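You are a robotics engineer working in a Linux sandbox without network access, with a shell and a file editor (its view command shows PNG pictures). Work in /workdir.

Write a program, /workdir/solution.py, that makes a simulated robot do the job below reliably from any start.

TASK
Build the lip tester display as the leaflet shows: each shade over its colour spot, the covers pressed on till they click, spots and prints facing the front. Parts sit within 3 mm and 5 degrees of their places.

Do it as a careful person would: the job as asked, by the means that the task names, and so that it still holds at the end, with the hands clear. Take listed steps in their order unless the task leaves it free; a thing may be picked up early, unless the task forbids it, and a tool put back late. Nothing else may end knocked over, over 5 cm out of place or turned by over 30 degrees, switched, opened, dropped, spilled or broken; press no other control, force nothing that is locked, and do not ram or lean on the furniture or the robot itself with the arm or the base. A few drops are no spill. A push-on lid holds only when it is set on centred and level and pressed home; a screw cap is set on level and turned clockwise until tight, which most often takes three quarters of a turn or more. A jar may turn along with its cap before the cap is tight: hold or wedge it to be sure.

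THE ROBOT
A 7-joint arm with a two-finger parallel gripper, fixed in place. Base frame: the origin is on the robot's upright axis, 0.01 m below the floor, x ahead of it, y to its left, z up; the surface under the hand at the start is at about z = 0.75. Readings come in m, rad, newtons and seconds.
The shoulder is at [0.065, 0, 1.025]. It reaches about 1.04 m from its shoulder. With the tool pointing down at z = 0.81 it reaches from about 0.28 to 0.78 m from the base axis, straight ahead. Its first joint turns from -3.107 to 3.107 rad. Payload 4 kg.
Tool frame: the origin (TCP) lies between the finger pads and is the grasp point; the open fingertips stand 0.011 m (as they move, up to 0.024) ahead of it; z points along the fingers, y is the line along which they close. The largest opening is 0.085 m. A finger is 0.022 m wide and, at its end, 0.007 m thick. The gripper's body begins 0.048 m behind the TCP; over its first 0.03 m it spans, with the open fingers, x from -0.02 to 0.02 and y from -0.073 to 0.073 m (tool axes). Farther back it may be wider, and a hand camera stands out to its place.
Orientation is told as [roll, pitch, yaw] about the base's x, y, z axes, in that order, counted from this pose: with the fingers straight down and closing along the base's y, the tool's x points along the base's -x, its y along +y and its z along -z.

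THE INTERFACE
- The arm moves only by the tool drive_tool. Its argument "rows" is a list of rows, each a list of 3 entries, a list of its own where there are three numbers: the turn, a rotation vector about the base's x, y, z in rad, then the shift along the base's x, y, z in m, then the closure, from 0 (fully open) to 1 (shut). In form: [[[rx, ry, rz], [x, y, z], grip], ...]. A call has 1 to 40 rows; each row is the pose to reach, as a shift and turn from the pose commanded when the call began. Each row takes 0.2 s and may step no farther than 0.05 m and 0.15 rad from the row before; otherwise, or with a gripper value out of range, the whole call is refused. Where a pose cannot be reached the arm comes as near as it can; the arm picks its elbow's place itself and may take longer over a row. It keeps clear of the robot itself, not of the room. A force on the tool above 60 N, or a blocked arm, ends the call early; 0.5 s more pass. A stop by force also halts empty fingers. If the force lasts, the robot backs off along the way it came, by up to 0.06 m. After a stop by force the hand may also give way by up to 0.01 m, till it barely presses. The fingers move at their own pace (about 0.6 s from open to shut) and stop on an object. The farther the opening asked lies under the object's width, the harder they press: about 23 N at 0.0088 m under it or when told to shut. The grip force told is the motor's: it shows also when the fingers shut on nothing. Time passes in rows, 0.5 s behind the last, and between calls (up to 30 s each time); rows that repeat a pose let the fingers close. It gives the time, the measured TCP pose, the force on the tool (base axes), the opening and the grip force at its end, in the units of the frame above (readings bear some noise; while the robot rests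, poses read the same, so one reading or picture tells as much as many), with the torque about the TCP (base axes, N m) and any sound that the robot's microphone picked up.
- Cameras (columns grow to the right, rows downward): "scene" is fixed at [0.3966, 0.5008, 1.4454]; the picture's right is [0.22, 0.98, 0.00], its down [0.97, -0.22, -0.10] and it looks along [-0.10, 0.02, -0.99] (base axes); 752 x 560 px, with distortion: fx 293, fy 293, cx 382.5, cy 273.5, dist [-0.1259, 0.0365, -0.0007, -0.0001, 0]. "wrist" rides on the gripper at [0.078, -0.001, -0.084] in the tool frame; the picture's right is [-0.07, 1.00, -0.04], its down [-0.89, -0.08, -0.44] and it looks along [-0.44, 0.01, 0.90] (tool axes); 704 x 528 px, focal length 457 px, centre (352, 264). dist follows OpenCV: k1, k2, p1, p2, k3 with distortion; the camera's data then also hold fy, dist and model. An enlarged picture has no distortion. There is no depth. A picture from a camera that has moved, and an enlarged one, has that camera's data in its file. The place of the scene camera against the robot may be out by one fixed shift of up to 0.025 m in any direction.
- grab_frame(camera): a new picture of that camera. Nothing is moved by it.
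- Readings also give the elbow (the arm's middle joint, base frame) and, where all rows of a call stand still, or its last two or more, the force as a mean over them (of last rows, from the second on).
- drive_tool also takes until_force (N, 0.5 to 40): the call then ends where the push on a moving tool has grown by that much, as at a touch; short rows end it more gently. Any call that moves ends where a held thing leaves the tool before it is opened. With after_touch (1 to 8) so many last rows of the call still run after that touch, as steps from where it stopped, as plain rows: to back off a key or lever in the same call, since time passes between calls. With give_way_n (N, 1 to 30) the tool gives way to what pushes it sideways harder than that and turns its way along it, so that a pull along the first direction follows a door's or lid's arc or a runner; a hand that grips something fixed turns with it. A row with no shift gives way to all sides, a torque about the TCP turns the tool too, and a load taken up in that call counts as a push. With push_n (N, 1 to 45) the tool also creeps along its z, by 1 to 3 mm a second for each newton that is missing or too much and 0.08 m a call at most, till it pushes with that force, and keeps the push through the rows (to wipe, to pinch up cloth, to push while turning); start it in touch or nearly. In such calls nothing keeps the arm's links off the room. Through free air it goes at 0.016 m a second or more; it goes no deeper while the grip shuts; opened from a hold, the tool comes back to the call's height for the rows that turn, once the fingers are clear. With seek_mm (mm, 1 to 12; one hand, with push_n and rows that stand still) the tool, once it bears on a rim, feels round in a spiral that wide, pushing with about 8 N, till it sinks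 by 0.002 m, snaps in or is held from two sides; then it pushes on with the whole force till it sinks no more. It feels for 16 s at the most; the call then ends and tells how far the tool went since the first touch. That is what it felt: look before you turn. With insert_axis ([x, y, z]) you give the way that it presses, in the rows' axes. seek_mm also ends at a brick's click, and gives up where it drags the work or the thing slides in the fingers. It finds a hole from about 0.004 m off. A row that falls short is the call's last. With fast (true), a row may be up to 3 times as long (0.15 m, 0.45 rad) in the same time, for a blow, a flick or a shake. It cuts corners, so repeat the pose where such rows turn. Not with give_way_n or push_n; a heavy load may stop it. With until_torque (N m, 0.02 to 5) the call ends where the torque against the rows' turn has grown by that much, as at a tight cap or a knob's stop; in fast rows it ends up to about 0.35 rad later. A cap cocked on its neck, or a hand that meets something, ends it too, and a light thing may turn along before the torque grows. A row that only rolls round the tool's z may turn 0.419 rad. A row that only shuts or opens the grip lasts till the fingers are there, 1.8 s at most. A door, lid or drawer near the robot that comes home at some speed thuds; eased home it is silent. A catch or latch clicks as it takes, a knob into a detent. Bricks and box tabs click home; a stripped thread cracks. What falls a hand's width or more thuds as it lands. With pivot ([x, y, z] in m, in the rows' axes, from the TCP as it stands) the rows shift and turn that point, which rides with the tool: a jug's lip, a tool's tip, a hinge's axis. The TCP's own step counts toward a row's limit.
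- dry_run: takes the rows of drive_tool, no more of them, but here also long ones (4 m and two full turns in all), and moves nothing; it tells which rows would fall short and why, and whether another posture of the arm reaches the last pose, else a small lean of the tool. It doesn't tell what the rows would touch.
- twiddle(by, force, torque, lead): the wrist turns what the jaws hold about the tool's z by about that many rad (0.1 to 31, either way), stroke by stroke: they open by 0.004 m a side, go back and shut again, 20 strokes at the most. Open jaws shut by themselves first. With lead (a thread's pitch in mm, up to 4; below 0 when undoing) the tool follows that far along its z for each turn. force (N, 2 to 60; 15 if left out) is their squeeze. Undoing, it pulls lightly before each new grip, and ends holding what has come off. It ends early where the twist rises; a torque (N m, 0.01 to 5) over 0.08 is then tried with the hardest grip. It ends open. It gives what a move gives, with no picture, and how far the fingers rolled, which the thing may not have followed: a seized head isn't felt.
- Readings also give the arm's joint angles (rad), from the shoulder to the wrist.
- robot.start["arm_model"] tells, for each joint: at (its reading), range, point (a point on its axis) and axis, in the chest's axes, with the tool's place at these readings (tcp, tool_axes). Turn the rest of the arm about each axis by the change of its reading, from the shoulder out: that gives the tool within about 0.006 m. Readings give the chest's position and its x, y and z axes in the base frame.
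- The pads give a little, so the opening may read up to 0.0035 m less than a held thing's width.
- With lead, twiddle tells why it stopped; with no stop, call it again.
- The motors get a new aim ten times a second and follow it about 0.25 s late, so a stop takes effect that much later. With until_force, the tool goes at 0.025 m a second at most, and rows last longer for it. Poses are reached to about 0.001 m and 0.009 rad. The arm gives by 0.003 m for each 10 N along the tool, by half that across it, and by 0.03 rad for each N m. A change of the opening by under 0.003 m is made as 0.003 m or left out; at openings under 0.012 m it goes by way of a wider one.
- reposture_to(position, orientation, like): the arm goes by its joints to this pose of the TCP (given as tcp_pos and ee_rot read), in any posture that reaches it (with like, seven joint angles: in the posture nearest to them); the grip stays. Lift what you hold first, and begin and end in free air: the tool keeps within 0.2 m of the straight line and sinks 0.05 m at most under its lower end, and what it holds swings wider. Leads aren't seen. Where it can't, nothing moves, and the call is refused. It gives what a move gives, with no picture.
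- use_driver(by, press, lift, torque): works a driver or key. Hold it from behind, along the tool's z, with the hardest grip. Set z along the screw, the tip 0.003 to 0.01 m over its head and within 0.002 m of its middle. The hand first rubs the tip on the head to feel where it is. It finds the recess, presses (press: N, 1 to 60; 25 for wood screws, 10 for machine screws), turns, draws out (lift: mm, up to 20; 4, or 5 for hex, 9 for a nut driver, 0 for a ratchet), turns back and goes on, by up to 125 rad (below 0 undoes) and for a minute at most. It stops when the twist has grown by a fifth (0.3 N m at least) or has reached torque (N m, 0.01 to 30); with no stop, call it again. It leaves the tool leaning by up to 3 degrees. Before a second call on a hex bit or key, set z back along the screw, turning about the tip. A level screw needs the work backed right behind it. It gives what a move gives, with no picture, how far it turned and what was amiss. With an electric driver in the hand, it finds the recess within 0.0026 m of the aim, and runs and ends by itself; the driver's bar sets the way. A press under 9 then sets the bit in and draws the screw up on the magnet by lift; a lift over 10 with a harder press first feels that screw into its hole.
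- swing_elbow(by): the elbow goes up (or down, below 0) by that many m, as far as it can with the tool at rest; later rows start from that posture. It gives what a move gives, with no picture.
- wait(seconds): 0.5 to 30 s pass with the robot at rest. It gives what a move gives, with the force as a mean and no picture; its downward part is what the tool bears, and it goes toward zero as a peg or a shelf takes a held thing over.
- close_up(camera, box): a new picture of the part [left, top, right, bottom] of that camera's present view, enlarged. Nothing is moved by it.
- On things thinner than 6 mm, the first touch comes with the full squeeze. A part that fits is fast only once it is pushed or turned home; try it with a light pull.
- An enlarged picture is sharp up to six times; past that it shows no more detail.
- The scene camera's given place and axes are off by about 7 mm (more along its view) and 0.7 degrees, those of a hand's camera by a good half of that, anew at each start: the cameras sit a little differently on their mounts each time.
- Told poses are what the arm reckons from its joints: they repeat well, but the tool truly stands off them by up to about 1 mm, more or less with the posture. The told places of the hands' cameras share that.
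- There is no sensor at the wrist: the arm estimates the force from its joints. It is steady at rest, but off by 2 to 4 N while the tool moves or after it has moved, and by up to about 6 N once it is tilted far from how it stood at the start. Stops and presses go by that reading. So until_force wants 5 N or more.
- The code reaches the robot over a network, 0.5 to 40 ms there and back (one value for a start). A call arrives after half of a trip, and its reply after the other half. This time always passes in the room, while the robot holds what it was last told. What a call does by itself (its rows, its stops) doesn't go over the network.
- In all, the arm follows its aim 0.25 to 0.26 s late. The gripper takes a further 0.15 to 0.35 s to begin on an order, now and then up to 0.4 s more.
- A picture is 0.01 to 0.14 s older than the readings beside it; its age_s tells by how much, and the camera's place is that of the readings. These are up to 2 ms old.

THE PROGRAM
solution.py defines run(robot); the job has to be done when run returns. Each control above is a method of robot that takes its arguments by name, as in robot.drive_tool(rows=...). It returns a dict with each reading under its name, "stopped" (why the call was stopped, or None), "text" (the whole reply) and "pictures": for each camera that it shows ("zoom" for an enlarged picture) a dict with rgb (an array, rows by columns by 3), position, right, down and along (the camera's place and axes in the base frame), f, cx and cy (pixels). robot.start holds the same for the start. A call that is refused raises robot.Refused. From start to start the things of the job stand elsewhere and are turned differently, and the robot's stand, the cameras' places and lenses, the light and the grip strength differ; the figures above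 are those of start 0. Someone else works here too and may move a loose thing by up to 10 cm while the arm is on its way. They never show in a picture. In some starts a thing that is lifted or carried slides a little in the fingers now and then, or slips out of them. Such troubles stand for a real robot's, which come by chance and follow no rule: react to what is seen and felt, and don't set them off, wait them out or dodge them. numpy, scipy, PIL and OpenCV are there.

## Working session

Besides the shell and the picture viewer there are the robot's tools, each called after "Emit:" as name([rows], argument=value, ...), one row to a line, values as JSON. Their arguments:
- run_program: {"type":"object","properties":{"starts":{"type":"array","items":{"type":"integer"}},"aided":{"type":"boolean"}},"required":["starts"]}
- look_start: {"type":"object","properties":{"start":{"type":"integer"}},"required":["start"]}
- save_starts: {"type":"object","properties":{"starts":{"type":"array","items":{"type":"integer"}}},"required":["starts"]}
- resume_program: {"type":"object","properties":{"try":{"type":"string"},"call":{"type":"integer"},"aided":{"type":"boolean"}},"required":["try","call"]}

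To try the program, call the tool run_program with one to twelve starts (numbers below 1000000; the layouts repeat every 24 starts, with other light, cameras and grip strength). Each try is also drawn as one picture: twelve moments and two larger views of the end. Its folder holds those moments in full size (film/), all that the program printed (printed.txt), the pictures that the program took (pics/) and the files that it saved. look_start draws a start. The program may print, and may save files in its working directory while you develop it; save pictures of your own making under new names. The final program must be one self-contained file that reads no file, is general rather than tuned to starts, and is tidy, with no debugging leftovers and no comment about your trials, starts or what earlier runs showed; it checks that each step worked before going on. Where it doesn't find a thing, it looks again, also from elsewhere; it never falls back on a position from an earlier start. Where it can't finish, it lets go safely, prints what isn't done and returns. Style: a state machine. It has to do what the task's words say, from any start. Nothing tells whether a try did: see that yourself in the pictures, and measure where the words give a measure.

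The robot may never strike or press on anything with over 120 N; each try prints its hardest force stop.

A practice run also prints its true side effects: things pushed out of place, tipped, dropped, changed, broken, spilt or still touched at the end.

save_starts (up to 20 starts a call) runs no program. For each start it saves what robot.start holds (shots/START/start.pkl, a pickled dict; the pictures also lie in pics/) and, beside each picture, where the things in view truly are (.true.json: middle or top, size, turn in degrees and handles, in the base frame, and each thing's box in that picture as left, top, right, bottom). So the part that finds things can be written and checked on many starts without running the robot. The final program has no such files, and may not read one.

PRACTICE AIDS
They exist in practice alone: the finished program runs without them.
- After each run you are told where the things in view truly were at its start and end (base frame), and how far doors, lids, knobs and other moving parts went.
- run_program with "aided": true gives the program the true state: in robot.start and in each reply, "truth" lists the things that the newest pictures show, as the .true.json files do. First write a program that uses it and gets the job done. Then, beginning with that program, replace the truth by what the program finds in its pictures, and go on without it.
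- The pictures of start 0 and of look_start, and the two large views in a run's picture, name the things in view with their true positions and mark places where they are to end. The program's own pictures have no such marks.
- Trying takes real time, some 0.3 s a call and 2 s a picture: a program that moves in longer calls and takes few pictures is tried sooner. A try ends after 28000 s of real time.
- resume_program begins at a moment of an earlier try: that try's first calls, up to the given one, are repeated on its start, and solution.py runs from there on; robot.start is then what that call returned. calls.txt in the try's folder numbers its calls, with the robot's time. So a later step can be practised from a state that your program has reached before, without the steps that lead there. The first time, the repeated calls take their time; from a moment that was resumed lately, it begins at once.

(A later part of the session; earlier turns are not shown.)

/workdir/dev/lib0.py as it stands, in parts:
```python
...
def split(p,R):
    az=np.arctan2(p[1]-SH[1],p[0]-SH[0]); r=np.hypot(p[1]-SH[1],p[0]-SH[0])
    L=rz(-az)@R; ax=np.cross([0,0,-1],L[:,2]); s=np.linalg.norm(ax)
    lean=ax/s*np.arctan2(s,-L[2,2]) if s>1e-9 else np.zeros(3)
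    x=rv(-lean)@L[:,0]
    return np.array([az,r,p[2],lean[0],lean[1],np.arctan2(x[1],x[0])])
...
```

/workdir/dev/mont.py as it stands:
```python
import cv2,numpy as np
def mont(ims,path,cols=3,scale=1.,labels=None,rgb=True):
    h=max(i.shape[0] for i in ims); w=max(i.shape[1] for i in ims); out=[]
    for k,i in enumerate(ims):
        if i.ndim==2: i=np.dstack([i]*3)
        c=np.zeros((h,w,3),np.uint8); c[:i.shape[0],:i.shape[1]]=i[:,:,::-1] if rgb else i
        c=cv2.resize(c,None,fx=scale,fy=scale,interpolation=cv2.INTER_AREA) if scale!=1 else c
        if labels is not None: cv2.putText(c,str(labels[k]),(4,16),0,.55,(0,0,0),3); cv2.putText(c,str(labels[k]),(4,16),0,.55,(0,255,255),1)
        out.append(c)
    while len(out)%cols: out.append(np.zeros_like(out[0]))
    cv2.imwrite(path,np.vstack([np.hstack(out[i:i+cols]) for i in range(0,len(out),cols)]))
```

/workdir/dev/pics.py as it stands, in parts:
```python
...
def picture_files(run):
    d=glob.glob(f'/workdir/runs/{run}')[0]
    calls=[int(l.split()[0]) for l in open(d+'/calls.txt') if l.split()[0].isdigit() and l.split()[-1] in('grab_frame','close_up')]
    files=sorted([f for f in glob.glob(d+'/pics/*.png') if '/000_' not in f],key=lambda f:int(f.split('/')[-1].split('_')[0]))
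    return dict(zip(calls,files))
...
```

View /workdir/runs/053_start320/film.png

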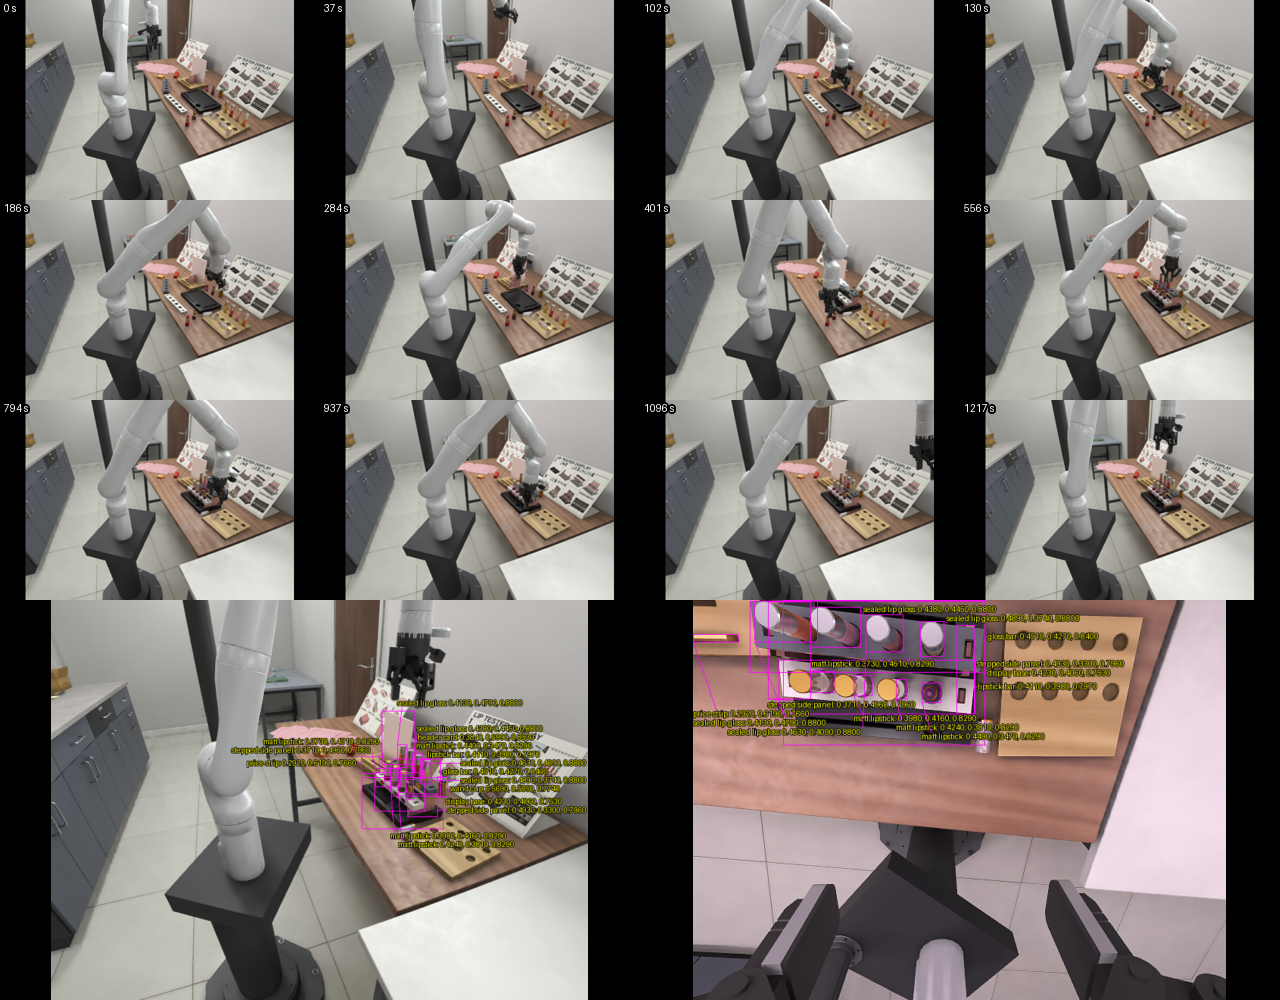

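```bash
cd /workdir && cat src/50_plan.py
```

```text
# ---------------------------------------------------------------- reach and room

SHOULDER = np.array([0.06, 0.0, 1.025])
UPPER_ARM, FOREARM, HAND_LENGTH = 0.421, 0.314, 0.31
DOWN = np.diag([-1.0, 1.0, -1.0])
LOOSE_HEIGHT = 0.1


def turns(rotvecs):
    return Rotation.from_rotvec(rotvecs).as_matrix()


def stances_of(frames):
    """Tool poses as the wrist's bearing, radius and height from the shoulder, the tool's lean (2) and its twist."""
    wrist = frames[:, :3, 3] - HAND_LENGTH * frames[:, :3, 2] - SHOULDER
    bearing = heading(wrist.T)
    local = turns(-np.outer(bearing, Z)) @ frames[:, :3, :3]
    lean = unit(np.cross(-Z, local[:, :, 2])) * np.arccos(np.clip(-local[:, 2:, 2], -1, 1))
    twist = heading((turns(-lean) @ local)[:, :, 0].T)
    return np.c_[bearing, np.hypot(wrist[:, 0], wrist[:, 1]), wrist[:, 2], lean[:, :2], twist]


def frames_of(stances):
    frames, bearing = np.tile(np.eye(4), (len(stances), 1, 1)), turns(stances[:, :1] * Z)
    frames[:, :3, :3] = bearing @ turns(stances[:, 3:] * [1, 1, 0]) @ turns((stances[:, 5:] + np.pi) * Z) @ DOWN
    frames[:, :3, 3] = (SHOULDER + bearing[:, :, 0] * stances[:, 1:2] + stances[:, 2:3] * Z
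                        + HAND_LENGTH * frames[:, :3, 2])
    return frames


def forearms(frames):
    """The wrists' places and the forearms' directions, with the elbow up."""
    wrist = frames[:, :3, 3] - HAND_LENGTH * frames[:, :3, 2]
    span, out = np.linalg.norm(wrist - SHOULDER, axis=1, keepdims=True), unit(wrist - SHOULDER)
    cosine = np.clip((FOREARM ** 2 + span ** 2 - UPPER_ARM ** 2) / (2 * FOREARM * span), -1, 1)
    return wrist, cosine * out - np.sqrt(1 - cosine ** 2) * unit(Z - out[:, 2:] * out)


def strain(frames):
    """How near to its limits the arm comes at each pose: 0 is at ease, infinity is out of reach."""
    bearing, radius, height, _, _, twist = stances_of(frames).T
    forearm = forearms(frames)[1]
    in_tool = np.einsum('nij,ni->nj', frames[:, :3, :3], forearm)
    sideways = np.c_[-np.sin(bearing), np.cos(bearing), 0 * bearing]
    roll = np.arctan2((frames[:, :3, 2] * sideways).sum(1), (frames[:, :3, 2] * np.cross(sideways, forearm)).sum(1))
    bend = np.arccos(np.clip(in_tool[:, 2], -1, 1))
    last_joint = twist + wrap(heading(in_tool.T) - twist)
    span = np.hypot(radius, height)
    limits = [(span, 0.69, 0.729), (span, 0.31, 0.265), (radius, 0.28, 0.2), (height, -0.02, -0.12),
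              (np.abs(bearing), 1.45, 1.85), (bend, 1.7, 1.95), (bend, 0.4, 0.12), (np.abs(roll), 0.7, 1.9),
              (np.abs(last_joint), 2.1, 2.8)]
    excess = np.array([np.maximum((value - easy) / (limit - easy), 0) for value, easy, limit in limits])
    return np.where(excess.max(0) > 1, np.inf, (excess ** 2).sum(0) + 0.05 * np.abs(twist))


class Hand:
    """Points all over the hand at one opening, with the solids that it holds, in the tool frame."""

    def __init__(self, gap, held=()):
        fingers = finger_solids(gap)
        groups = [(fingers[:4], 0.005, 0.0), (fingers[4:], 0.007, 0.001), (HAND_BODY, 0.012, 0.004), (held, 0.008, 0.0)]
        pieces = [(solid, solid.surface(step), margin) for solids, step, margin in groups for solid in solids]
        self.centres = np.array([solid.centre for solid, _, _ in pieces])
        self.radii = np.array([solid.radius + margin for solid, _, margin in pieces])
        self.points = np.vstack([points for _, points, _ in pieces])
        self.piece = np.repeat(np.arange(len(pieces)), [len(points) for _, points, _ in pieces])
        self.margins = np.array([margin for _, _, margin in pieces])[self.piece]

    def lowest(self, frame):
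        return apply(frame, self.points)[:, 2].min()

    def room(self, frames, solids, enough):
        """How far hand and forearm keep from the solids at each pose, counted up to what is enough."""
        axes, origins = frames[:, :3, :3].transpose(0, 2, 1), frames[:, None, :3, 3]
        wrist, forearm = forearms(frames)
        arm = wrist[:, None] - forearm[:, None] * np.linspace(0, 0.25, 6)[:, None]
        balls = np.hstack([arm, self.centres @ axes + origins])
        points, room = self.points @ axes + origins, np.full(len(frames), enough)
        for solid in solids:
            distance = solid.distance(balls)
            room = np.minimum(room, distance[:, :6].min(1) - 0.065)
            near = (distance[:, 6:] - self.radii < room[:, None]) & (room[:, None] > -0.005)
            if near.any():
                which, point = np.nonzero(near[:, self.piece])
                np.minimum.at(room, which, solid.distance(points[which, point]) - self.margins[point])
        return room


empty_hand = lru_cache(64)(Hand)


def rows_along(stances, pace):
    """Poses a row apart through the stances: gently at the start, at the end and near the robot's own pole."""
    fine = np.vstack([np.linspace(a, b, 20) for a, b in zip(stances, stances[1:])])
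    frames = frames_of(fine)
    steps = [max(np.divide(apart(a, b), (0.044, 0.13))) / pace for a, b in zip(frames, frames[1:])]
    progress = np.r_[0, np.cumsum(steps * np.interp(fine[1:, 0], (1.35, 1.6), (1, 2)))]
    count = int(progress[-1]) + 3
    speed = np.minimum(np.minimum(np.arange(count), np.arange(count)[::-1]) + 1, 3)
    marks = np.cumsum(speed) / speed.sum() * progress[-1]
    return frames_of(np.array([np.interp(marks, progress, column) for column in fine.T]).T)


def raised(stance, height):
    height = min(height, 0.55)
    return np.r_[stance[0], min(stance[1], np.sqrt(0.72 ** 2 - height ** 2)), height, stance[3:]]


def route(start, goal, hand, solids, floor):
    """Stances that lead from one pose to another in reach and clear of everything, or None."""
    frames = np.array([start, goal])
    ends, room = stances_of(frames), hand.room(frames, solids, 0.02)

    def free(way):
        path = rows_along(way, 0.5)
        away = np.linalg.norm(path[:, None, :3, 3] - frames[:, :3, 3], axis=2)
        needed = np.minimum((np.minimum(room - 0.002, 0.01) + 0.05 * away).min(1), 0.018)
        return (np.isfinite(strain(path)[away[:, 0] > 0.02]).all()
                and all((hand.room(path[i::3], solids, 0.02) >= needed[i::3]).all() for i in range(3)))

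    def climb(end):
        top = np.r_[min(end[0], 1.4), 0.46, 0.5, 0, 0, np.clip(end[5], -2.6, 2.6)]
        steps = np.random.default_rng(0).normal(size=(80, 6)) * [0.2, 0.08, 0.08, 0.15, 0.2, 0.2]
        exits = (raised(end + step, end[2] + step[2] + 0.08) for step in steps * np.linspace(0, 1.5, 80)[:, None])
        return next((way for way in ([end, exit_, top] for exit_ in exits) if free(way)), None)

    if np.linalg.norm((start - goal)[:2, 3]) < 0.03 and apart(start, goal)[1] < 0.3 and free(ends):
        return list(ends)
    least = ends[:, 2] + np.maximum([floor + LOOSE_HEIGHT - hand.lowest(frame) for frame in frames], 0)
    for height in np.arange(min(least.min(), 0.5), 0.56, 0.04):
        way = [ends[0], *[raised(end, max(own, height)) for end, own in zip(ends, least)], ends[1]]
        if free(way):
            return way
    up = climb(ends[0])
    down = up and climb(ends[1])
    return down and up + down[::-1]


# ---------------------------------------------------------------- grasps

HOVER = 0.055
SPINS = np.array([pose(axes=turn(Z * angle)) for angle in np.radians(np.arange(0, 360, 15))])
TILTS = np.radians([0] + [side * tilt for tilt in (5, 10, 16, 24, 32, 40, 48, 56, 64) for side in (-1, 1)])

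# Where a kind may be held: the closing axis, the width, places (x, y), heights of the fingertips' lowest corner
# (the best first) and a cost.
HOLDS = {
    PANEL: [(Y, 47, [(0, 21.5)], (52, 60), 0.0), (X, 8, [(0, 18)], (54, 64), 0.1)],
    HEADER: [(Y, 5, [(0, 0)], (170, 180), 0.0), (Y, 5, [(-25, 0), (25, 0)], (170, 180), 0.8)],
    STRIP: [(Y, 4, [(x, 0) for x in (0, -20, 20, -40, 40, -48, -54, -59)], (24, 27, 30), 0.0)],
    LIPSTICK: [(Y, 21, [(0, 0)], (16, 18.5, 21, 5, -5), 0.0)],
    GLOSS: [(Y, 18, [(0, 0)], (52, 62, 36, 20), 0.0)],
    COVER: [(Y, 21, [(0, 0)], (24, 31, 14, 3, -6), 0.0)],
    CUP: [(Y, 28, [(0, 0)], (28, 34, 40, 14), 0.0)],
    **{bar: [(Y, 38, [(x, 0) for x in (0, -20, 20, -40, 40, -60, 60)], (2.5,), 0.0)] for bar in BARS},
}
LEANS = {STRIP: (X * 0.13, X * 0.16, X * 0.19), CUP: (Y * 0.13, Y * -0.13)}

# A pose of the tool in a part's frame, the part's width there and how awkward it is.
Grip = namedtuple('Grip', 'frame width cost')


def tilted_tool(closing, tilt):
    ahead = turn(closing * tilt) @ -Z
    return np.c_[np.cross(closing, ahead), closing, ahead]


def holds_on(part):
    """The frame within the part in which its holds are told, and these. A rolled block is held across as it lies."""
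    if not part.roll:
        return np.eye(4), HOLDS[part.kind]
    block, axes = part.kind.solids[0], turn(X * part.roll)
    _, width, height = np.abs(block.half @ axes) * 2 / MM
    return (pose((block.centre - axes[:, 2] * height / 2 * MM) * part.scale, axes),
            [(Y, width, [(x, 0) for x in (0, -20, 20, -40, 40)], (max(height / 8, height - 26),), 0.0)])


def grips_on(part):
    """The ways to hold a part. A fallen panel is so thin that tilted fingers take it with their tips' corners."""
    (rest, holds), from_top = holds_on(part), part.upright or part.roll
    bites, tilts = (0.006,) if part.kind in BARS else (0.01,), TILTS
    if not from_top:
        bites, tilts = (0.008, 0.004, 0.0), np.r_[TILTS, np.radians([-110, -90, -75, 75, 90, 110])]
    for axis, width, places, lows, cost in holds:
        width, sides = width * MM * part.scale, (1,) if part.kind.tubes else (1, -1)
        for place, (rank, low), tilt, side, bite in itertools.product(places, enumerate(lows), tilts, sides, bites):
            axes, shallowness = tilted_tool(axis * side, tilt), 40 * (bites[0] - bite)
            if part.kind is PANEL and not from_top and abs(tilt) > 0.5:
                bite -= 0.011 / abs(np.tan(tilt))
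            pad = np.r_[place, low] * MM * part.scale + Z * (bite * np.cos(tilt) + 0.011 * abs(np.sin(tilt)))
            slant = abs(tilt) if from_top else abs(abs(tilt) - QUARTER) / 2
            yield Grip(rest @ pose(pad - axes[:, 2] * (tip_reach(width) - bite), axes), width,
                       cost + 0.2 * rank + slant + slant ** 2 + (place[0] / 50) ** 2 + shallowness)


def ease(frames):
    """The strain of going straight down to each pose."""
    return np.maximum(strain(frames), strain(pose(Z * HOVER) @ frames))


def crowding(frames, hand, solids, least=0.0008):
    """How tight it is for the hand at each pose; infinite where it would touch something."""
    room, around = hand.room(frames, solids, 0.003), hand.room(pose(Z * 0.008) @ frames, solids, 0.01)
    return np.where(room < least, np.inf, (1 - room / 0.003) ** 2 + (1 - around / 0.01) ** 2)


def pose_costs(frames, hand, solids, **options):
    """How awkward it is to go straight down to each pose; infinite where it cannot be done."""
    costs = ease(frames)
    reached = np.isfinite(costs)
    if reached.any():
        costs[reached] += crowding(frames[reached], hand, solids, **options)
    return costs


def spun(kind, frame):
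    """The poses of a part that come to the same: a round one may be turned about its axis."""
    return frame @ (SPINS if kind.tubes else SPINS[:1])


def releases(part, seat):
    """The poses in which a part may be let go at a seat. Some may lean in their opening's mouth and slide home."""
    leaning = [seat @ pose(Z * 0.011 * part.scale, turn(lean)) for lean in LEANS.get(part.kind, ())]
    return np.vstack([spun(part.kind, frame) for frame in (seat, *leaning)])


def opening_at(frame, width, solids):
    """The widest opening about a part at which the fingers keep clear."""
    gaps = [width + extra for extra in (0.016, 0.012, 0.009, 0.006)]
    rooms = [empty_hand(gap).room(shifted(frame, Z * 0.002)[None], solids, 0.004)[0] for gap in gaps]
    return next(gap for gap, room in zip(gaps, rooms) if room >= min(max(rooms) - 0.0003, (gap - width) / 3))


Transfer = namedtuple('Transfer', 'cost part grip pick release')


def hand_with(part, grip):
    return Hand(grip.width, part.at(inverse(grip.frame)).solids())


def plan_release(part, grip, seat, solids, **options):
    """The cost and pose of the best way to let a part go at a seat."""
    frames = releases(part, seat)
    costs = pose_costs(frames @ grip.frame, empty_hand(grip.width + 0.006), solids, **options)
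    costs += 3 * np.linalg.norm(frames[:, :3, 2] - seat[:3, 2], axis=1)
    return costs.min(), frames[costs.argmin()]


def plan_transfer(part, seat, solids, floor):
    """The least awkward transfer of a part to a seat among the solids, or None."""
    grips, found = list(grips_on(part)), []
    bounds = np.array([grip.cost for grip in grips])
    for frames in (spun(part.kind, part.frame), releases(part, seat)):
        bounds += ease(np.vstack([frames @ grip.frame for grip in grips])).reshape(len(grips), -1).min(1)
    for index in np.argsort(bounds):
        if bounds[index] >= min([transfer.cost + 0.2 for transfer in found], default=np.inf):
            break
        grip = grips[index]
        picks, hand = spun(part.kind, part.frame) @ grip.frame, empty_hand(grip.width + 0.006)
        if hand.room(picks[:1], part.solids(), 0.003)[0] > 0.001:
            costs = pose_costs(picks, hand, solids)
            cost, release = plan_release(part, grip, seat, solids) if np.isfinite(costs).any() else (np.inf, None)
            if np.isfinite(cost):
                found.append(Transfer(grip.cost + costs.min() + cost, part, grip, picks[costs.argmin()], release))
    for transfer in sorted(found, key=lambda transfer: transfer.cost)[:6]:
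        ends = pose(Z * HOVER) @ [transfer.pick, transfer.release @ transfer.grip.frame]
        if route(*ends, hand_with(part, transfer.grip), solids, floor):
            return transfer
    return None


def way_out(part, grip, solids):
    """The shortest level shift after which a held part rises clear of the solids."""
    hand, skin = empty_hand(grip.width), part.skin() + Z * 0.003
    column = np.vstack([skin + Z * rise for rise in np.arange(0.006, HOVER, 0.006)])

    def clear(shift):
        steps = np.linspace(0.25, 1, 4)[:, None] * shift
        points = np.vstack([column + shift, *(skin + step for step in steps)])
        frames = np.array([shifted(part.frame @ grip.frame, step + Z * 0.003) for step in steps])
        return min(solid.distance(points).min() for solid in solids) > 0 and hand.room(frames, solids, 0.003).min() > 0

    shifts = [0 * Z] + [way * length for length in (0.01, 0.02, 0.03, 0.04) for way in compass(24)]
    return next((shift for shift in shifts if clear(shift) and clear(0.7 * shift)), shifts[0])


def touches(point, tilts):
    """Tool poses in which the shut fingertips rest on a point, tilted ones with an edge, and how awkward each is."""
    frames = []
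    for tilt in (0, *tilts, *np.negative(tilts)):
        axes = tilted_tool(Y, tilt)
        corner = np.array([np.clip(-0.3 * tilt, -0.009, 0.009), 0, tip_reach(0)])
        frames.append(pose(point) @ SPINS @ pose(-axes @ corner, axes))
    frames = np.vstack(frames)
    return frames, 30 * (1 + frames[:, 2, 2])


def plan_press(part, solids):
    """The pose in which the shut fingertips rest on the top of a standing tube, or None."""
    frames, costs = touches(part.point(0, 0, part.kind.height / MM), (0.1, 0.2, 0.3))
    costs += pose_costs(frames, empty_hand(0), solids)
    return frames[costs.argmin()] if np.isfinite(costs).any() else None


# The tool's pose on top of a part, the shift of the fingertips and that of the part.
Drag = namedtuple('Drag', 'part frame shift travel')


def plan_drag(part, solids):
    """The drag with the fingertips that gets a part clearest of its neighbours, or None.

    A lying tube rolls under the fingertips and must not run off them. Out of a gap it goes lengthwise, by stages.
    """
    skin, hand, shares = part.skin(), empty_hand(0), np.linspace(0.25, 1, 4)

    def gaps(travel):
        return np.min([solid.distance(skin + travel) for solid in solids[:-1]], axis=0).clip(None, 0.05)

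    def merit(travel):
        room, remoteness = gaps(travel), max(np.linalg.norm((part.centre + travel)[:2]), 0.68)
        return room.min() + room.mean() - 0.3 * remoteness

    top, shifts = np.r_[part.centre[:2], skin[:, 2].max()], list(0.026 * compass(24))
    if part.kind.tubes:
        shifts += [level(heading(part.axis)) * length for length in (0.05, -0.05, 0.09, -0.09, 0.13, -0.13)]
    travels = [(shift + part.axis * (shift @ part.axis)) / 2 if part.kind.tubes else shift for shift in shifts]
    frames, costs = touches(top, (0.02, 0.1, 0.2, 0.3, 0.45))
    costs += pose_costs(frames, hand, solids)
    for shift, travel in sorted(zip(shifts, travels), key=lambda pair: np.linalg.norm(pair[0]) - merit(pair[1])):
        if merit(travel) > merit(0) + 0.002 and all(gaps(s * travel).min() > gaps(0).min() - 0.003 for s in shares):
            shift, travel = np.array([shift, travel]) * min(1, 0.032 / np.linalg.norm(shift))
            last_touch = (inverse(frames) @ np.r_[top + travel - shift, 1])[:, :3] - Z * tip_reach(0)
            overrun = np.abs(last_touch / (0.018, 0.0135, 0.004)).max(1)
            total = costs + np.where(overrun < 1, 2 * overrun ** 2, np.inf)
            total += np.max([pose_costs(pose(s * shift) @ frames, hand, solids) for s in shares], axis=0)
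            if np.isfinite(total).any():
                return Drag(part, frames[total.argmin()], shift, travel)
    return None


# ---------------------------------------------------------------- sliding a holder

SLIDE_GAP, SLIDE_STEP = 0.072, 0.01
HOPELESS = 10

# The tool's poses, a step apart, with the sides of its open fingers against a holder or a part in it.
Slide = namedtuple('Slide', 'holder frames')


def finger_rests(part, side):
    """Tool poses with both open fingers just clear of the front (-1) or the back (1) of a part."""
    _, depth, height = part.kind.solids[0].half * part.scale
    for flip, tilt in itertools.product((1, -1), np.radians(np.arange(-36, 37, 6))):
        axes = tilted_tool(X * flip, tilt)
        outward = axes[:, 0] * np.sign(axes[1, 0] * side)
        hooked = axes[1, 2] * side > 0
        bite = 0.012 if hooked else 0.008
        corner = np.array([0, side * (depth + 0.003 + hooked * bite * abs(np.tan(tilt))), 2 * height - bite])
        yield part.frame @ pose(corner + 0.011 * outward - tip_reach(SLIDE_GAP) * axes[:, 2], axes)


def plan_slide(holder, handle, side, drawback, steps, scene):
    """The best slide of a holder by one side of a handle, or None if none is worth it.

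    The drawback is a function of the holder's motion. Paths are arcs along which two fingers push without slipping.
    """
    others, hand, found = scene.obstacles(scene.group(holder)), empty_hand(SLIDE_GAP), []
    skin, ahead = holder.skin()[::3], -side * handle.frame[:3, 1]

    def room(motion):
        return min(solid.distance(apply(motion, skin)).min() for solid in others[:-1])

    needed = min(room(np.eye(4)) - 0.001, 0.015)
    for skew, curve in itertools.product((0, -0.2, 0.2, -0.4, 0.4), (0, -1.2, 1.2, -2.4, 2.4)):
        step = shifted(turned(np.eye(4), Z * curve * SLIDE_STEP, holder.centre), turn(Z * skew) @ ahead * SLIDE_STEP)
        path = [np.eye(4)]
        while len(path) <= steps and room(path[-1] @ step) > needed:
            path = path + [path[-1] @ step]
            found.append((drawback(path[-1]) + 0.5 + 0.04 * len(path) * (1 + abs(skew) + abs(curve) / 6), path))
    rests = np.array(list(finger_rests(handle, side)))
    first = pose_costs(rests, hand, scene.obstacles()) + 2 * (1 + rests[:, 2, 2])
    for cost, path in sorted(found, key=lambda entry: entry[0])[:40]:
        costs = first + pose_costs(path[-1] @ rests, hand, others)
        if cost < drawback(np.eye(4)) and np.isfinite(costs).any():
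            return Slide(holder, np.array(path) @ rests[costs.argmin()])
    return None


def reach_drawback(demands, motion):
    """Each demand is tool poses that ride with a holder and their costs; one pose of each has to be in reach."""
    return sum(np.min(costs + ease(motion @ frames), initial=HOPELESS) for frames, costs in demands)


def pick_demand(part, seat, solids):
    grips = list(grips_on(part))
    return (np.array([part.frame @ grip.frame for grip in grips]),
            np.array([grip.cost + plan_release(part, grip, seat, solids)[0] for grip in grips]))


def seat_demand(part, solids):
    grips = [grip for grip in grips_on(part) if grip.cost < 2.5]
    frames = np.vstack([releases(part, part.frame) @ grip.frame for grip in grips])
    costs = np.repeat([grip.cost for grip in grips], len(frames) // len(grips))
    return frames, costs + crowding(frames, empty_hand(grips[0].width + 0.006), solids)
```

```bash
cd /workdir && cat dev/raw.py dev/pics.py; ls runs/053_start320/pics | grep png | tr '\n' ' '; cat dev/debug_tail.py
```

```text
"""a scene for a run without saved states, from the base's true pose"""
from st import *
from pics import picture_files,picture
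def raw(run,centre,yaw,scale):
    P=picture_files(run); mount=np.eye(4); V={}
    cam=pose([.078,-.001,-.084],turn(rotvec_of(np.array([[-.07,1,-.04],[-.89,-.08,-.44],[-.44,.01,.9]]).T)))
    def view(c):
        v=View(picture(run,c),mount); v.blockers=[s.moved(v.told@inverse(cam)) for s in finger_solids(OPEN)]; v.call=c; return v
    base=Part(BASE,pose(np.array(centre)-Z*.012*scale,turn(Z*np.radians(yaw))),scale); W=[view(c) for c in P if 36<c<60]
    for reach in (.012,.004,.002): fit(base,W,resting(base,.01,.01),reach=reach,sizing=.03,mounting=1)
    return base,view,P
"""python3 dev/pics.py run:call[,call..] run:call.. [cols= scale=] -> /tmp/p.png ; picture at or before each call"""
import sys,glob,cv2,json
from mont import mont
def picture_files(run):
    d=glob.glob(f'/workdir/runs/{run}')[0]
    calls=[int(l.split()[0]) for l in open(d+'/calls.txt') if l.split()[0].isdigit() and l.split()[-1] in('grab_frame','close_up')]
    files=sorted([f for f in glob.glob(d+'/pics/*.png') if '/000_' not in f],key=lambda f:int(f.split('/')[-1].split('_')[0]))
    return dict(zip(calls,files))
def picture(run,n):
    P=picture_files(run); f=P[max(c for c in P if c<=n)]
    p=json.load(open(f[:-3]+'json')); p['rgb']=cv2.imread(f)[:,:,::-1].copy(); return p
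if __name__=='__main__':
    opt=dict(a.split('=') for a in sys.argv[1:] if '=' in a); ims=[];L=[]
    for a in sys.argv[1:]:
        if '=' in a: continue
        run,cs=a.split(':')
        for c in cs.split(','): ims.append(picture(run,int(c))['rgb']); L.append(run[-2:]+':'+c)
    mont(ims,'/tmp/p.png',int(opt.get('cols',3)),float(opt.get('scale',.55)),L)
000_scene.png 000_wrist.png 001_wrist.png 005_wrist.png 007_wrist.png 010_wrist.png 012_wrist.png 014_wrist.png 017_wrist.png 019_wrist.png 021_wrist.png 024_wrist.png 026_wrist.png 028_wrist.png 031_wrist.png 034_wrist.png 036_wrist.png 038_wrist.png 041_wrist.png 043_wrist.png 046_zoom.png 048_zoom.png 050_zoom.png 053_zoom.png 056_zoom.png 058_zoom.png 061_zoom.png 063_zoom.png 066_zoom.png 068_zoom.png 071_zoom.png 073_zoom.png 076_zoom.png 078_zoom.png 080_zoom.png 083_zoom.png 085_zoom.png 087_zoom.png 090_zoom.png 092_zoom.png 095_zoom.png 097_zoom.png 100_zoom.png 102_zoom.png 104_zoom.png 106_zoom.png 109_zoom.png 111_zoom.png 113_zoom.png 115_zoom.png 118_zoom.png 120_zoom.png 122_zoom.png 124_zoom.png 126_zoom.png 129_zoom.png 131_zoom.png 133_zoom.png 136_zoom.png 138_zoom.png 140_zoom.png 142_zoom.png 145_zoom.png 147_zoom.png 149_zoom.png 151_zoom.png 154_zoom.png 157_zoom.png 159_zoom.png 161_zoom.png 163_zoom.png 165_zoom.png 167_zoom.png 170_zoom.png 172_zoom.png 174_zoom.png 176_zoom.png 178_zoom.png 180_zoom.png 183_zoom.png 185_wrist.png 188_wrist.png 191_wrist.png 194_wrist.png 200_wrist.png 203_wrist.png 206_wrist.png 209_wrist.png 213_wrist.png 219_wrist.png 222_wrist.png 225_wrist.png 229_wrist.png 236_wrist.png 238_wrist.png 241_wrist.png 246_wrist.png 252_wrist.png 255_wrist.png 258_wrist.png 262_wrist.png 268_wrist.png 271_wrist.png 274_wrist.png 278_wrist.png 284_wrist.png 287_wrist.png 290_wrist.png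 294_wrist.png 300_wrist.png 302_wrist.png 306_wrist.png 310_wrist.png 316_wrist.png 318_wrist.png 321_wrist.png 325_wrist.png 327_wrist.png 333_wrist.png 335_wrist.png 338_wrist.png 341_wrist.png 344_wrist.png 350_wrist.png 352_wrist.png 355_wrist.png 358_wrist.png 360_wrist.png 367_wrist.png 369_wrist.png 372_wrist.png 375_wrist.png 377_wrist.png 383_wrist.png 386_wrist.png 389_wrist.png 392_wrist.png 394_wrist.png 401_wrist.png 411_wrist.png 413_wrist.png 416_wrist.png 420_wrist.png 422_wrist.png 423_wrist.png 433_wrist.png 442_wrist.png 444_zoom.png 446_zoom.png 448_zoom.png 450_zoom.png 452_zoom.png 454_zoom.png 457_wrist.png 459_wrist.png 461_wrist.png 463_wrist.png 465_wrist.png 467_wrist.png 469_wrist.png 471_wrist.png 473_wrist.png 475_wrist.png 477_wrist.png 479_zoom.png 481_zoom.png 483_zoom.png 485_zoom.png 488_zoom.png 490_zoom.png 492_zoom.png 494_zoom.png 496_zoom.png 498_zoom.png 500_zoom.png 502_zoom.png 504_zoom.png 506_zoom.png 508_zoom.png 511_zoom.png 513_zoom.png 515_zoom.png 517_wrist.png 523_wrist.png 526_wrist.png 533_wrist.png 542_wrist.png 544_wrist.png 549_zoom.png 551_zoom.png 553_zoom.png 555_zoom.png 557_zoom.png 559_zoom.png 562_zoom.png 564_zoom.png 566_zoom.png 568_zoom.png 570_zoom.png 572_zoom.png 574_zoom.png 576_zoom.png 578_zoom.png 581_wrist.png 586_zoom.png 588_zoom.png 590_zoom.png 592_zoom.png 594_zoom.png 596_zoom.png 598_zoom.png 601_zoom.png 603_zoom.png 605_zoom.png 607_zoom.png 610_zoom.png 612_zoom.png 614_zoom.png 616_zoom.png 618_wrist.png 620_wrist.png 622_wrist.png 624_wrist.png 627_wrist.png 629_wrist.png 631_wrist.png 633_wrist.png 635_wrist.png 637_wrist.png 639_wrist.png 641_zoom.png 643_zoom.png 645_zoom.png 647_wrist.png 649_wrist.png 651_wrist.png 653_wrist.png 656_wrist.png 658_wrist.png 660_wrist.png 663_wrist.png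 665_wrist.png 667_wrist.png 669_wrist.png 671_zoom.png 673_zoom.png 675_zoom.png 677_wrist.png 679_wrist.png 681_wrist.png 684_wrist.png 687_wrist.png 690_wrist.png 692_wrist.png 694_wrist.png 696_wrist.png 698_wrist.png 701_wrist.png 703_zoom.png 705_zoom.png 707_zoom.png 709_wrist.png 711_wrist.png 713_wrist.png 715_wrist.png 717_wrist.png 719_wrist.png 721_wrist.png 723_wrist.png 725_wrist.png 727_wrist.png 729_wrist.png 731_zoom.png 733_zoom.png 735_zoom.png import time, pickle, sys, traceback
np.set_printoptions(precision=1, suppress=True, linewidth=200)
_log = open('log.txt', 'w')
_S = {'truth': [], 't': 0, 'pic': 0, 'n': 0}
def LOG(*a):
    print('%4d %4d' % (_S['n'], _S['t']), *a, file=_log, flush=True)
class _Robot:
    def __init__(s, r): s.r, s.start, s.Refused = r, r.start, r.Refused; _S['truth'] = r.start.get('truth') or []
    def __getattr__(s, name):
        def call(**kw):
            _S['n'] += 1
            r = getattr(s.r, name)(**kw)
            if r.get('pictures'): _S['truth'] = r.get('truth') or []; _S['picture'] = list(r['pictures'].values())[0]
            _S['t'] = r.get('time_s', _S['t'])
            if (r.get('stopped') and 'until_force' not in kw) or 'out of reach' in r['text'] or r.get('heard'):
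                LOG('   !!', name, r.get('stopped'), r.get('heard'), 'SHORT' * ('out of reach' in r['text']), r.get('joint angles'))
            return r
        return call
_NAMES = {'side panel': 'stepped side panel', 'lipstick': 'matt lipstick', 'lip gloss': 'sealed lip gloss', 'cover': 'lipstick cover'}
def _err(part, axes=np.eye(3)):
    T = [t for t in _S['truth'] if t['name'] == _NAMES.get(part.kind.name, part.kind.name)]
    if not T: return '-'
    t = min(T, key=lambda t: np.linalg.norm(t['centre'] - part.centre))
    return 'err%s yaw %s tilt %s' % ((part.centre - t['centre']) @ axes * 1e3, '-' if part.kind.tubes else '%.1f' % np.degrees(wrap(heading(part.frame[:3, 0]) - np.radians(t['yaw']))), t['tilt'])
def _wrap(cls, name, after):
    f = getattr(cls, name)
    def g(self, *a, **k):
        r = f(self, *a, **k); after(self, r, *a, **k); return r
    g.__name__ = name; setattr(cls, name, g)
_wrap(Scout, 'refit', lambda s, r, part, views, *a, **k: LOG('  refit', [n for n in (sys._getframe(2).f_code.co_name, sys._getframe(3).f_code.co_name) if n != 'glance'][0], part.kind.name, 'lying' * (not part.upright), len(views), '%.2f' % r.match, 'd', (r.centre - part.centre) * 1e3, _err(r)))
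_wrap(Scout, 'study', lambda s, r, part: LOG('  study', part.kind.name, part.centre * 1e3, None if part.colour is None else np.round(part.colour, 3).tolist(), _err(part)))
_wrap(Scout, 'find_base', lambda s, r: LOG('base %.2f scale %.3f' % (s.scene.base.match, s.scene.scale), _err(s.scene.base)))
def _chosen(s, r):
    t = s.transfer
    if r == s.approach: LOG('CHOOSE', t.part.kind.name, s.seat.foot, 'parking' * s.parking, 'cost %.1f' % t.cost, 'width %.0f' % (t.grip.width * 1e3), 'tilt %.0f' % np.degrees(between(t.grip.frame[:3, 2], -Z)), t.grip.frame[:3, 3] * 1e3, 'lean %.0f' % np.degrees(between(t.release[:3, 2], Z)))
_wrap(Job, 'choose', _chosen)
_wrap(Job, 'pick', lambda s, r: LOG('  picked gap %.1f' % (s.arm.gap * 1e3), 'q', np.array(s.arm.joints), 'F', s.arm.force))
_wrap(Job, 'put_back', lambda s, r: LOG('NOTE PUT BACK'))
_wrap(Scout, 'calibrate', lambda s, r: LOG('calib %.2f scale %.3f' % (s.scene.base.match, s.scene.scale), len(s.scene.base.views), _err(s.scene.base), s.mount[:3, 3] * 1e3, rotvec_of(s.mount) * 1e3, 'clutter', ''.join('Bo'[c.round] for c in s.scene.clutter)))
def _after(s, r, trouble, state):
    LOG('TROUBLE', state.__name__, trouble, '->', r and r.__name__, 'tcp', s.arm.frame[:3, 3] * 1e3, 'gap %.1f' % (s.arm.gap * 1e3))
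_wrap(Job, 'after', _after)
def _over(s, r, place, *a):
    LOG('  look_over', len(r), [(t['name'][-9:], np.round(np.array(t['centre']) * 1e3).astype(int).tolist(), t['yaw'], t['tilt']) for t in _S['truth'] if t.get('tilt', 0) > 5])
_wrap(Scout, 'look_over', _over)
_align = Job.align
def align(s):
    try: return _align(s)
    finally:
        part = s.transfer.part; view = View(_S['picture'], s.scout.mount, [x.moved(s.arm.frame) for x in finger_solids(s.arm.gap)])
        LOG('  in hand: belief', _err(part), 'firm %.2f' % firmness(part, view) if part.kind.tubes else '', 'lying' * int(s.origin.frame[2, 2] < .9))
Job.align = align
_insert = Job.insert
def insert(s):
    _S['home'] = s.transfer.release @ inverse(s.transfer.part.frame) @ s.arm.frame
    try: return _insert(s)
    finally: LOG('   down', (s.arm.frame - _S['home'])[:3, 3] * 1e3, 'F', s.arm.force, 'q', np.array(s.arm.joints))
Job.insert = insert
_seek = Arm.seek
def seek(s): LOG('   seek', (s.frame - _S['home'])[:3, 3] * 1e3); _seek(s)
Arm.seek = seek
_wrap(Job, 'slide', lambda s, r: LOG('NOTE slide', s.stroke.holder.kind.name, len(s.stroke.frames) - 1, 'from home', np.array(apart(s.stroke.holder.frame, s.homes.get(s.stroke.holder, s.stroke.holder.frame))) * [1e3, 57.3]))
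_wrap(Job, 'drag', lambda s, r: LOG('NOTE drag', s.part.kind.name, s.stroke.travel * 1e3))
_wrap(Job, 'straighten', lambda s, r: r == s.release and LOG('NOTE again'))
_follow = Scout.follow
def follow(s, h, views):
    f = h.frame; _follow(s, h, views); d = np.array(apart(f, h.frame)) * [1e3, 57.3]
    if d[0] > 3: LOG('NOTE follow', h.kind.name, d)
Scout.follow = follow
_wrap(Scene, 'forget', lambda s, r, p: sys._getframe(2).f_code.co_name != 'confirm' and LOG('NOTE forget', p.kind.name, p.centre * 1e3, '%.2f' % p.match))
_wrap(Job, 'plan_regrip', lambda s, r, pairs: LOG('NOTE regrip', r, r and s.place.frame[:3, 2:].T.ravel() * [1, 1, 1, 1e3, 1e3, 1e3]))
_pair = pair_shades
def pair_shades(a, b):
    r = _pair(a, b)
    if len(a) == 4: LOG('NOTE' * int(r[1] < .5), 'clear %.2f' % r[1])
    return r
_white = whiteness
def whiteness(*a):
    r = _white(*a); LOG('NOTE' * int(abs(r) < .15), 'white %.2f' % r); return r
_choose = Job.choose
def choose(s):
    sc = s.scene; ix = lambda p: sc.parts.index(p) if p in sc.parts else None
    _S.setdefault('states', {})[_S['n']] = dict(parts=[(p.kind.name, p.frame, p.colour, ix(p.holder)) for p in sc.parts], clutter=[(c.frame, c.half, c.round) for c in sc.clutter],
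        vacant=list(sc.vacant), floor=sc.floor, scale=sc.scale, mount=s.scout.mount.copy(), seats=[ix(x.part) for x in s.seats], homes={ix(h): f for h, f in s.homes.items()}, opening=s.arm.opening, tool=s.arm.frame)
    pickle.dump(_S['states'], open('states.pkl', 'wb'))
    return _choose(s)
Job.choose = choose
def _verdict(robot):
    T = robot.grab_frame(camera='scene').get('truth')
    if not T: return
    b = [t for t in T if t['name'] == 'display base'][0]; k = max(b['size']) / 0.230
    base = Part(BASE, pose(np.array(b['centre']) - Z * 0.012 * k, turn(Z * np.radians(b['yaw']))), k); out = []
    for seat in itertools.chain(*leaflet(base)):
        p = seat.filled; C = [t for t in T if t['name'] == _NAMES.get(p.kind.name, p.kind.name)]
        if not C: continue
        t = min(C, key=lambda t: np.linalg.norm(t['centre'] - p.centre)); e = (t['centre'] - p.centre) @ base.frame[:3, :3] * 1e3
        yaw = 0 if p.kind.tubes else np.degrees(wrap(np.radians(t['yaw'] - b['yaw'])))
        if (np.linalg.norm(e) > 2.2 or abs(yaw) > 2 or t['tilt'] > 1) and not (p.kind is COVER and np.linalg.norm(e) > 20): out.append('%s%s y%.0f t%d' % (p.kind.name, e, yaw, t['tilt']))
    LOG('NOTE VERDICT', out or 'all within 2.2 mm')
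def run(robot):
    import resource
    t0 = time.time()
    try: Job(_Robot(robot)).run()
    except Exception: LOG(traceback.format_exc()); print(traceback.format_exc()[-400:])
    _verdict(robot)
    LOG('real', int(time.time() - t0), 'cpu', int(time.process_time()), 'MB', resource.getrusage(0).ru_maxrss // 1000)
```

```bash
cd /workdir/dev && python3 - <<'EOF'
from pics import *
P=picture_files('053_start320')
calls=[l.split() for l in open('/workdir/runs/053_start320/calls.txt') if l.split()[0].isdigit()]
T={int(c[0]):float(c[1]) for c in calls}
print([(c,int(T[c]),P[c].split('/')[-1][4]) for c in P if c>340])
EOF
head -5 ../runs/053_start320/calls.txt
```

```text
[(343, 581, 'w'), (345, 586, 'w'), (348, 590, 'w'), (351, 593, 'w'), (353, 598, 'w'), (360, 609, 'w'), (369, 620, 'w'), (371, 628, 'w'), (374, 632, 'w'), (378, 636, 'w'), (380, 642, 'w'), (381, 642, 'w'), (390, 659, 'w'), (399, 669, 'w'), (401, 671, 'z'), (403, 673, 'z'), (405, 677, 'z'), (407, 681, 'z'), (409, 683, 'z'), (411, 685, 'z'), (413, 688, 'w'), (415, 690, 'w'), (417, 693, 'w'), (419, 695, 'w'), (421, 697, 'w'), (423, 700, 'w'), (425, 702, 'w'), (427, 705, 'w'), (429, 707, 'w'), (431, 710, 'w'), (433, 712, 'w'), (435, 718, 'z'), (437, 720, 'z'), (439, 722, 'z'), (441, 724, 'z'), (443, 727, 'z'), (445, 730, 'z'), (447, 732, 'z'), (449, 735, 'z'), (451, 737, 'z'), (453, 745, 'z'), (455, 747, 'z'), (457, 750, 'z'), (459, 752, 'z'), (461, 758, 'z'), (463, 760, 'z'), (465, 793, 'z'), (467, 796, 'z'), (469, 798, 'z'), (471, 804, 'w'), (477, 812, 'w'), (480, 820, 'w'), (487, 833, 'w'), (495, 842, 'w'), (497, 852, 'w'), (502, 864, 'z'), (504, 867, 'z'), (506, 870, 'z'), (508, 873, 'z'), (510, 876, 'z'), (512, 878, 'z'), (514, 881, 'z'), (516, 886, 'z'), (518, 890, 'z'), (520, 892, 'z'), (522, 895, 'z'),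 (524, 898, 'z'), (526, 922, 'z'), (528, 925, 'z'), (530, 927, 'z'), (532, 937, 'w'), (537, 950, 'z'), (539, 952, 'z'), (541, 955, 'z'), (543, 959, 'z'), (545, 961, 'z'), (547, 963, 'z'), (549, 966, 'z'), (552, 973, 'z'), (554, 977, 'z'), (556, 980, 'z'), (558, 984, 'z'), (560, 986, 'z'), (562, 1010, 'z'), (564, 1013, 'z'), (566, 1015, 'z'), (568, 1030, 'w'), (570, 1032, 'w'), (572, 1034, 'w'), (574, 1036, 'w'), (576, 1039, 'w'), (578, 1041, 'w'), (580, 1043, 'w'), (582, 1046, 'w'), (584, 1048, 'w'), (586, 1051, 'w'), (588, 1053, 'w'), (590, 1058, 'z'), (592, 1061, 'z'), (594, 1064, 'z'), (596, 1078, 'w'), (598, 1081, 'w'), (600, 1083, 'w'), (602, 1085, 'w'), (605, 1088, 'w'), (607, 1091, 'w'), (609, 1093, 'w'), (611, 1096, 'w'), (613, 1098, 'w'), (615, 1100, 'w'), (617, 1103, 'w'), (619, 1108, 'z'), (621, 1110, 'z'), (623, 1112, 'z'), (625, 1127, 'w'), (627, 1129, 'w'), (629, 1132, 'w'), (632, 1135, 'w'), (635, 1138, 'w'), (638, 1142, 'w'), (640, 1145, 'w'), (642, 1147, 'w'), (644, 1150, 'w'), (646, 1152, 'w'), (648, 1155, 'w'), (650, 1160, 'z'), (652, 1163, 'z'), (654, 1166, 'z'), (656, 1180, 'w'), (658, 1183, 'w'), (660, 1185, 'w'), (662, 1187, 'w'), (664, 1189, 'w'), (666, 1192, 'w'), (668, 1194, 'w'), (670, 1197, 'w'), (672, 1199, 'w'), (674, 1201, 'w'), (676, 1204, 'w'), (678, 1210, 'z'), (680, 1212, 'z'), (682, 1213, 'z')]
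1 0.1 s grab_frame
2 5.6 s reposture_to
3 7.6 s drive_tool
4 7.6 s grab_frame
5 9.7 s drive_tool
```

```bash
cd /workdir/dev && python3 pics.py 053_start320:371,374,378,381,390,399,401,403,435,471,477,480,495,497,502,504,532,537,539,682 cols=5 scale=0.5
```

```text
(no output)
```

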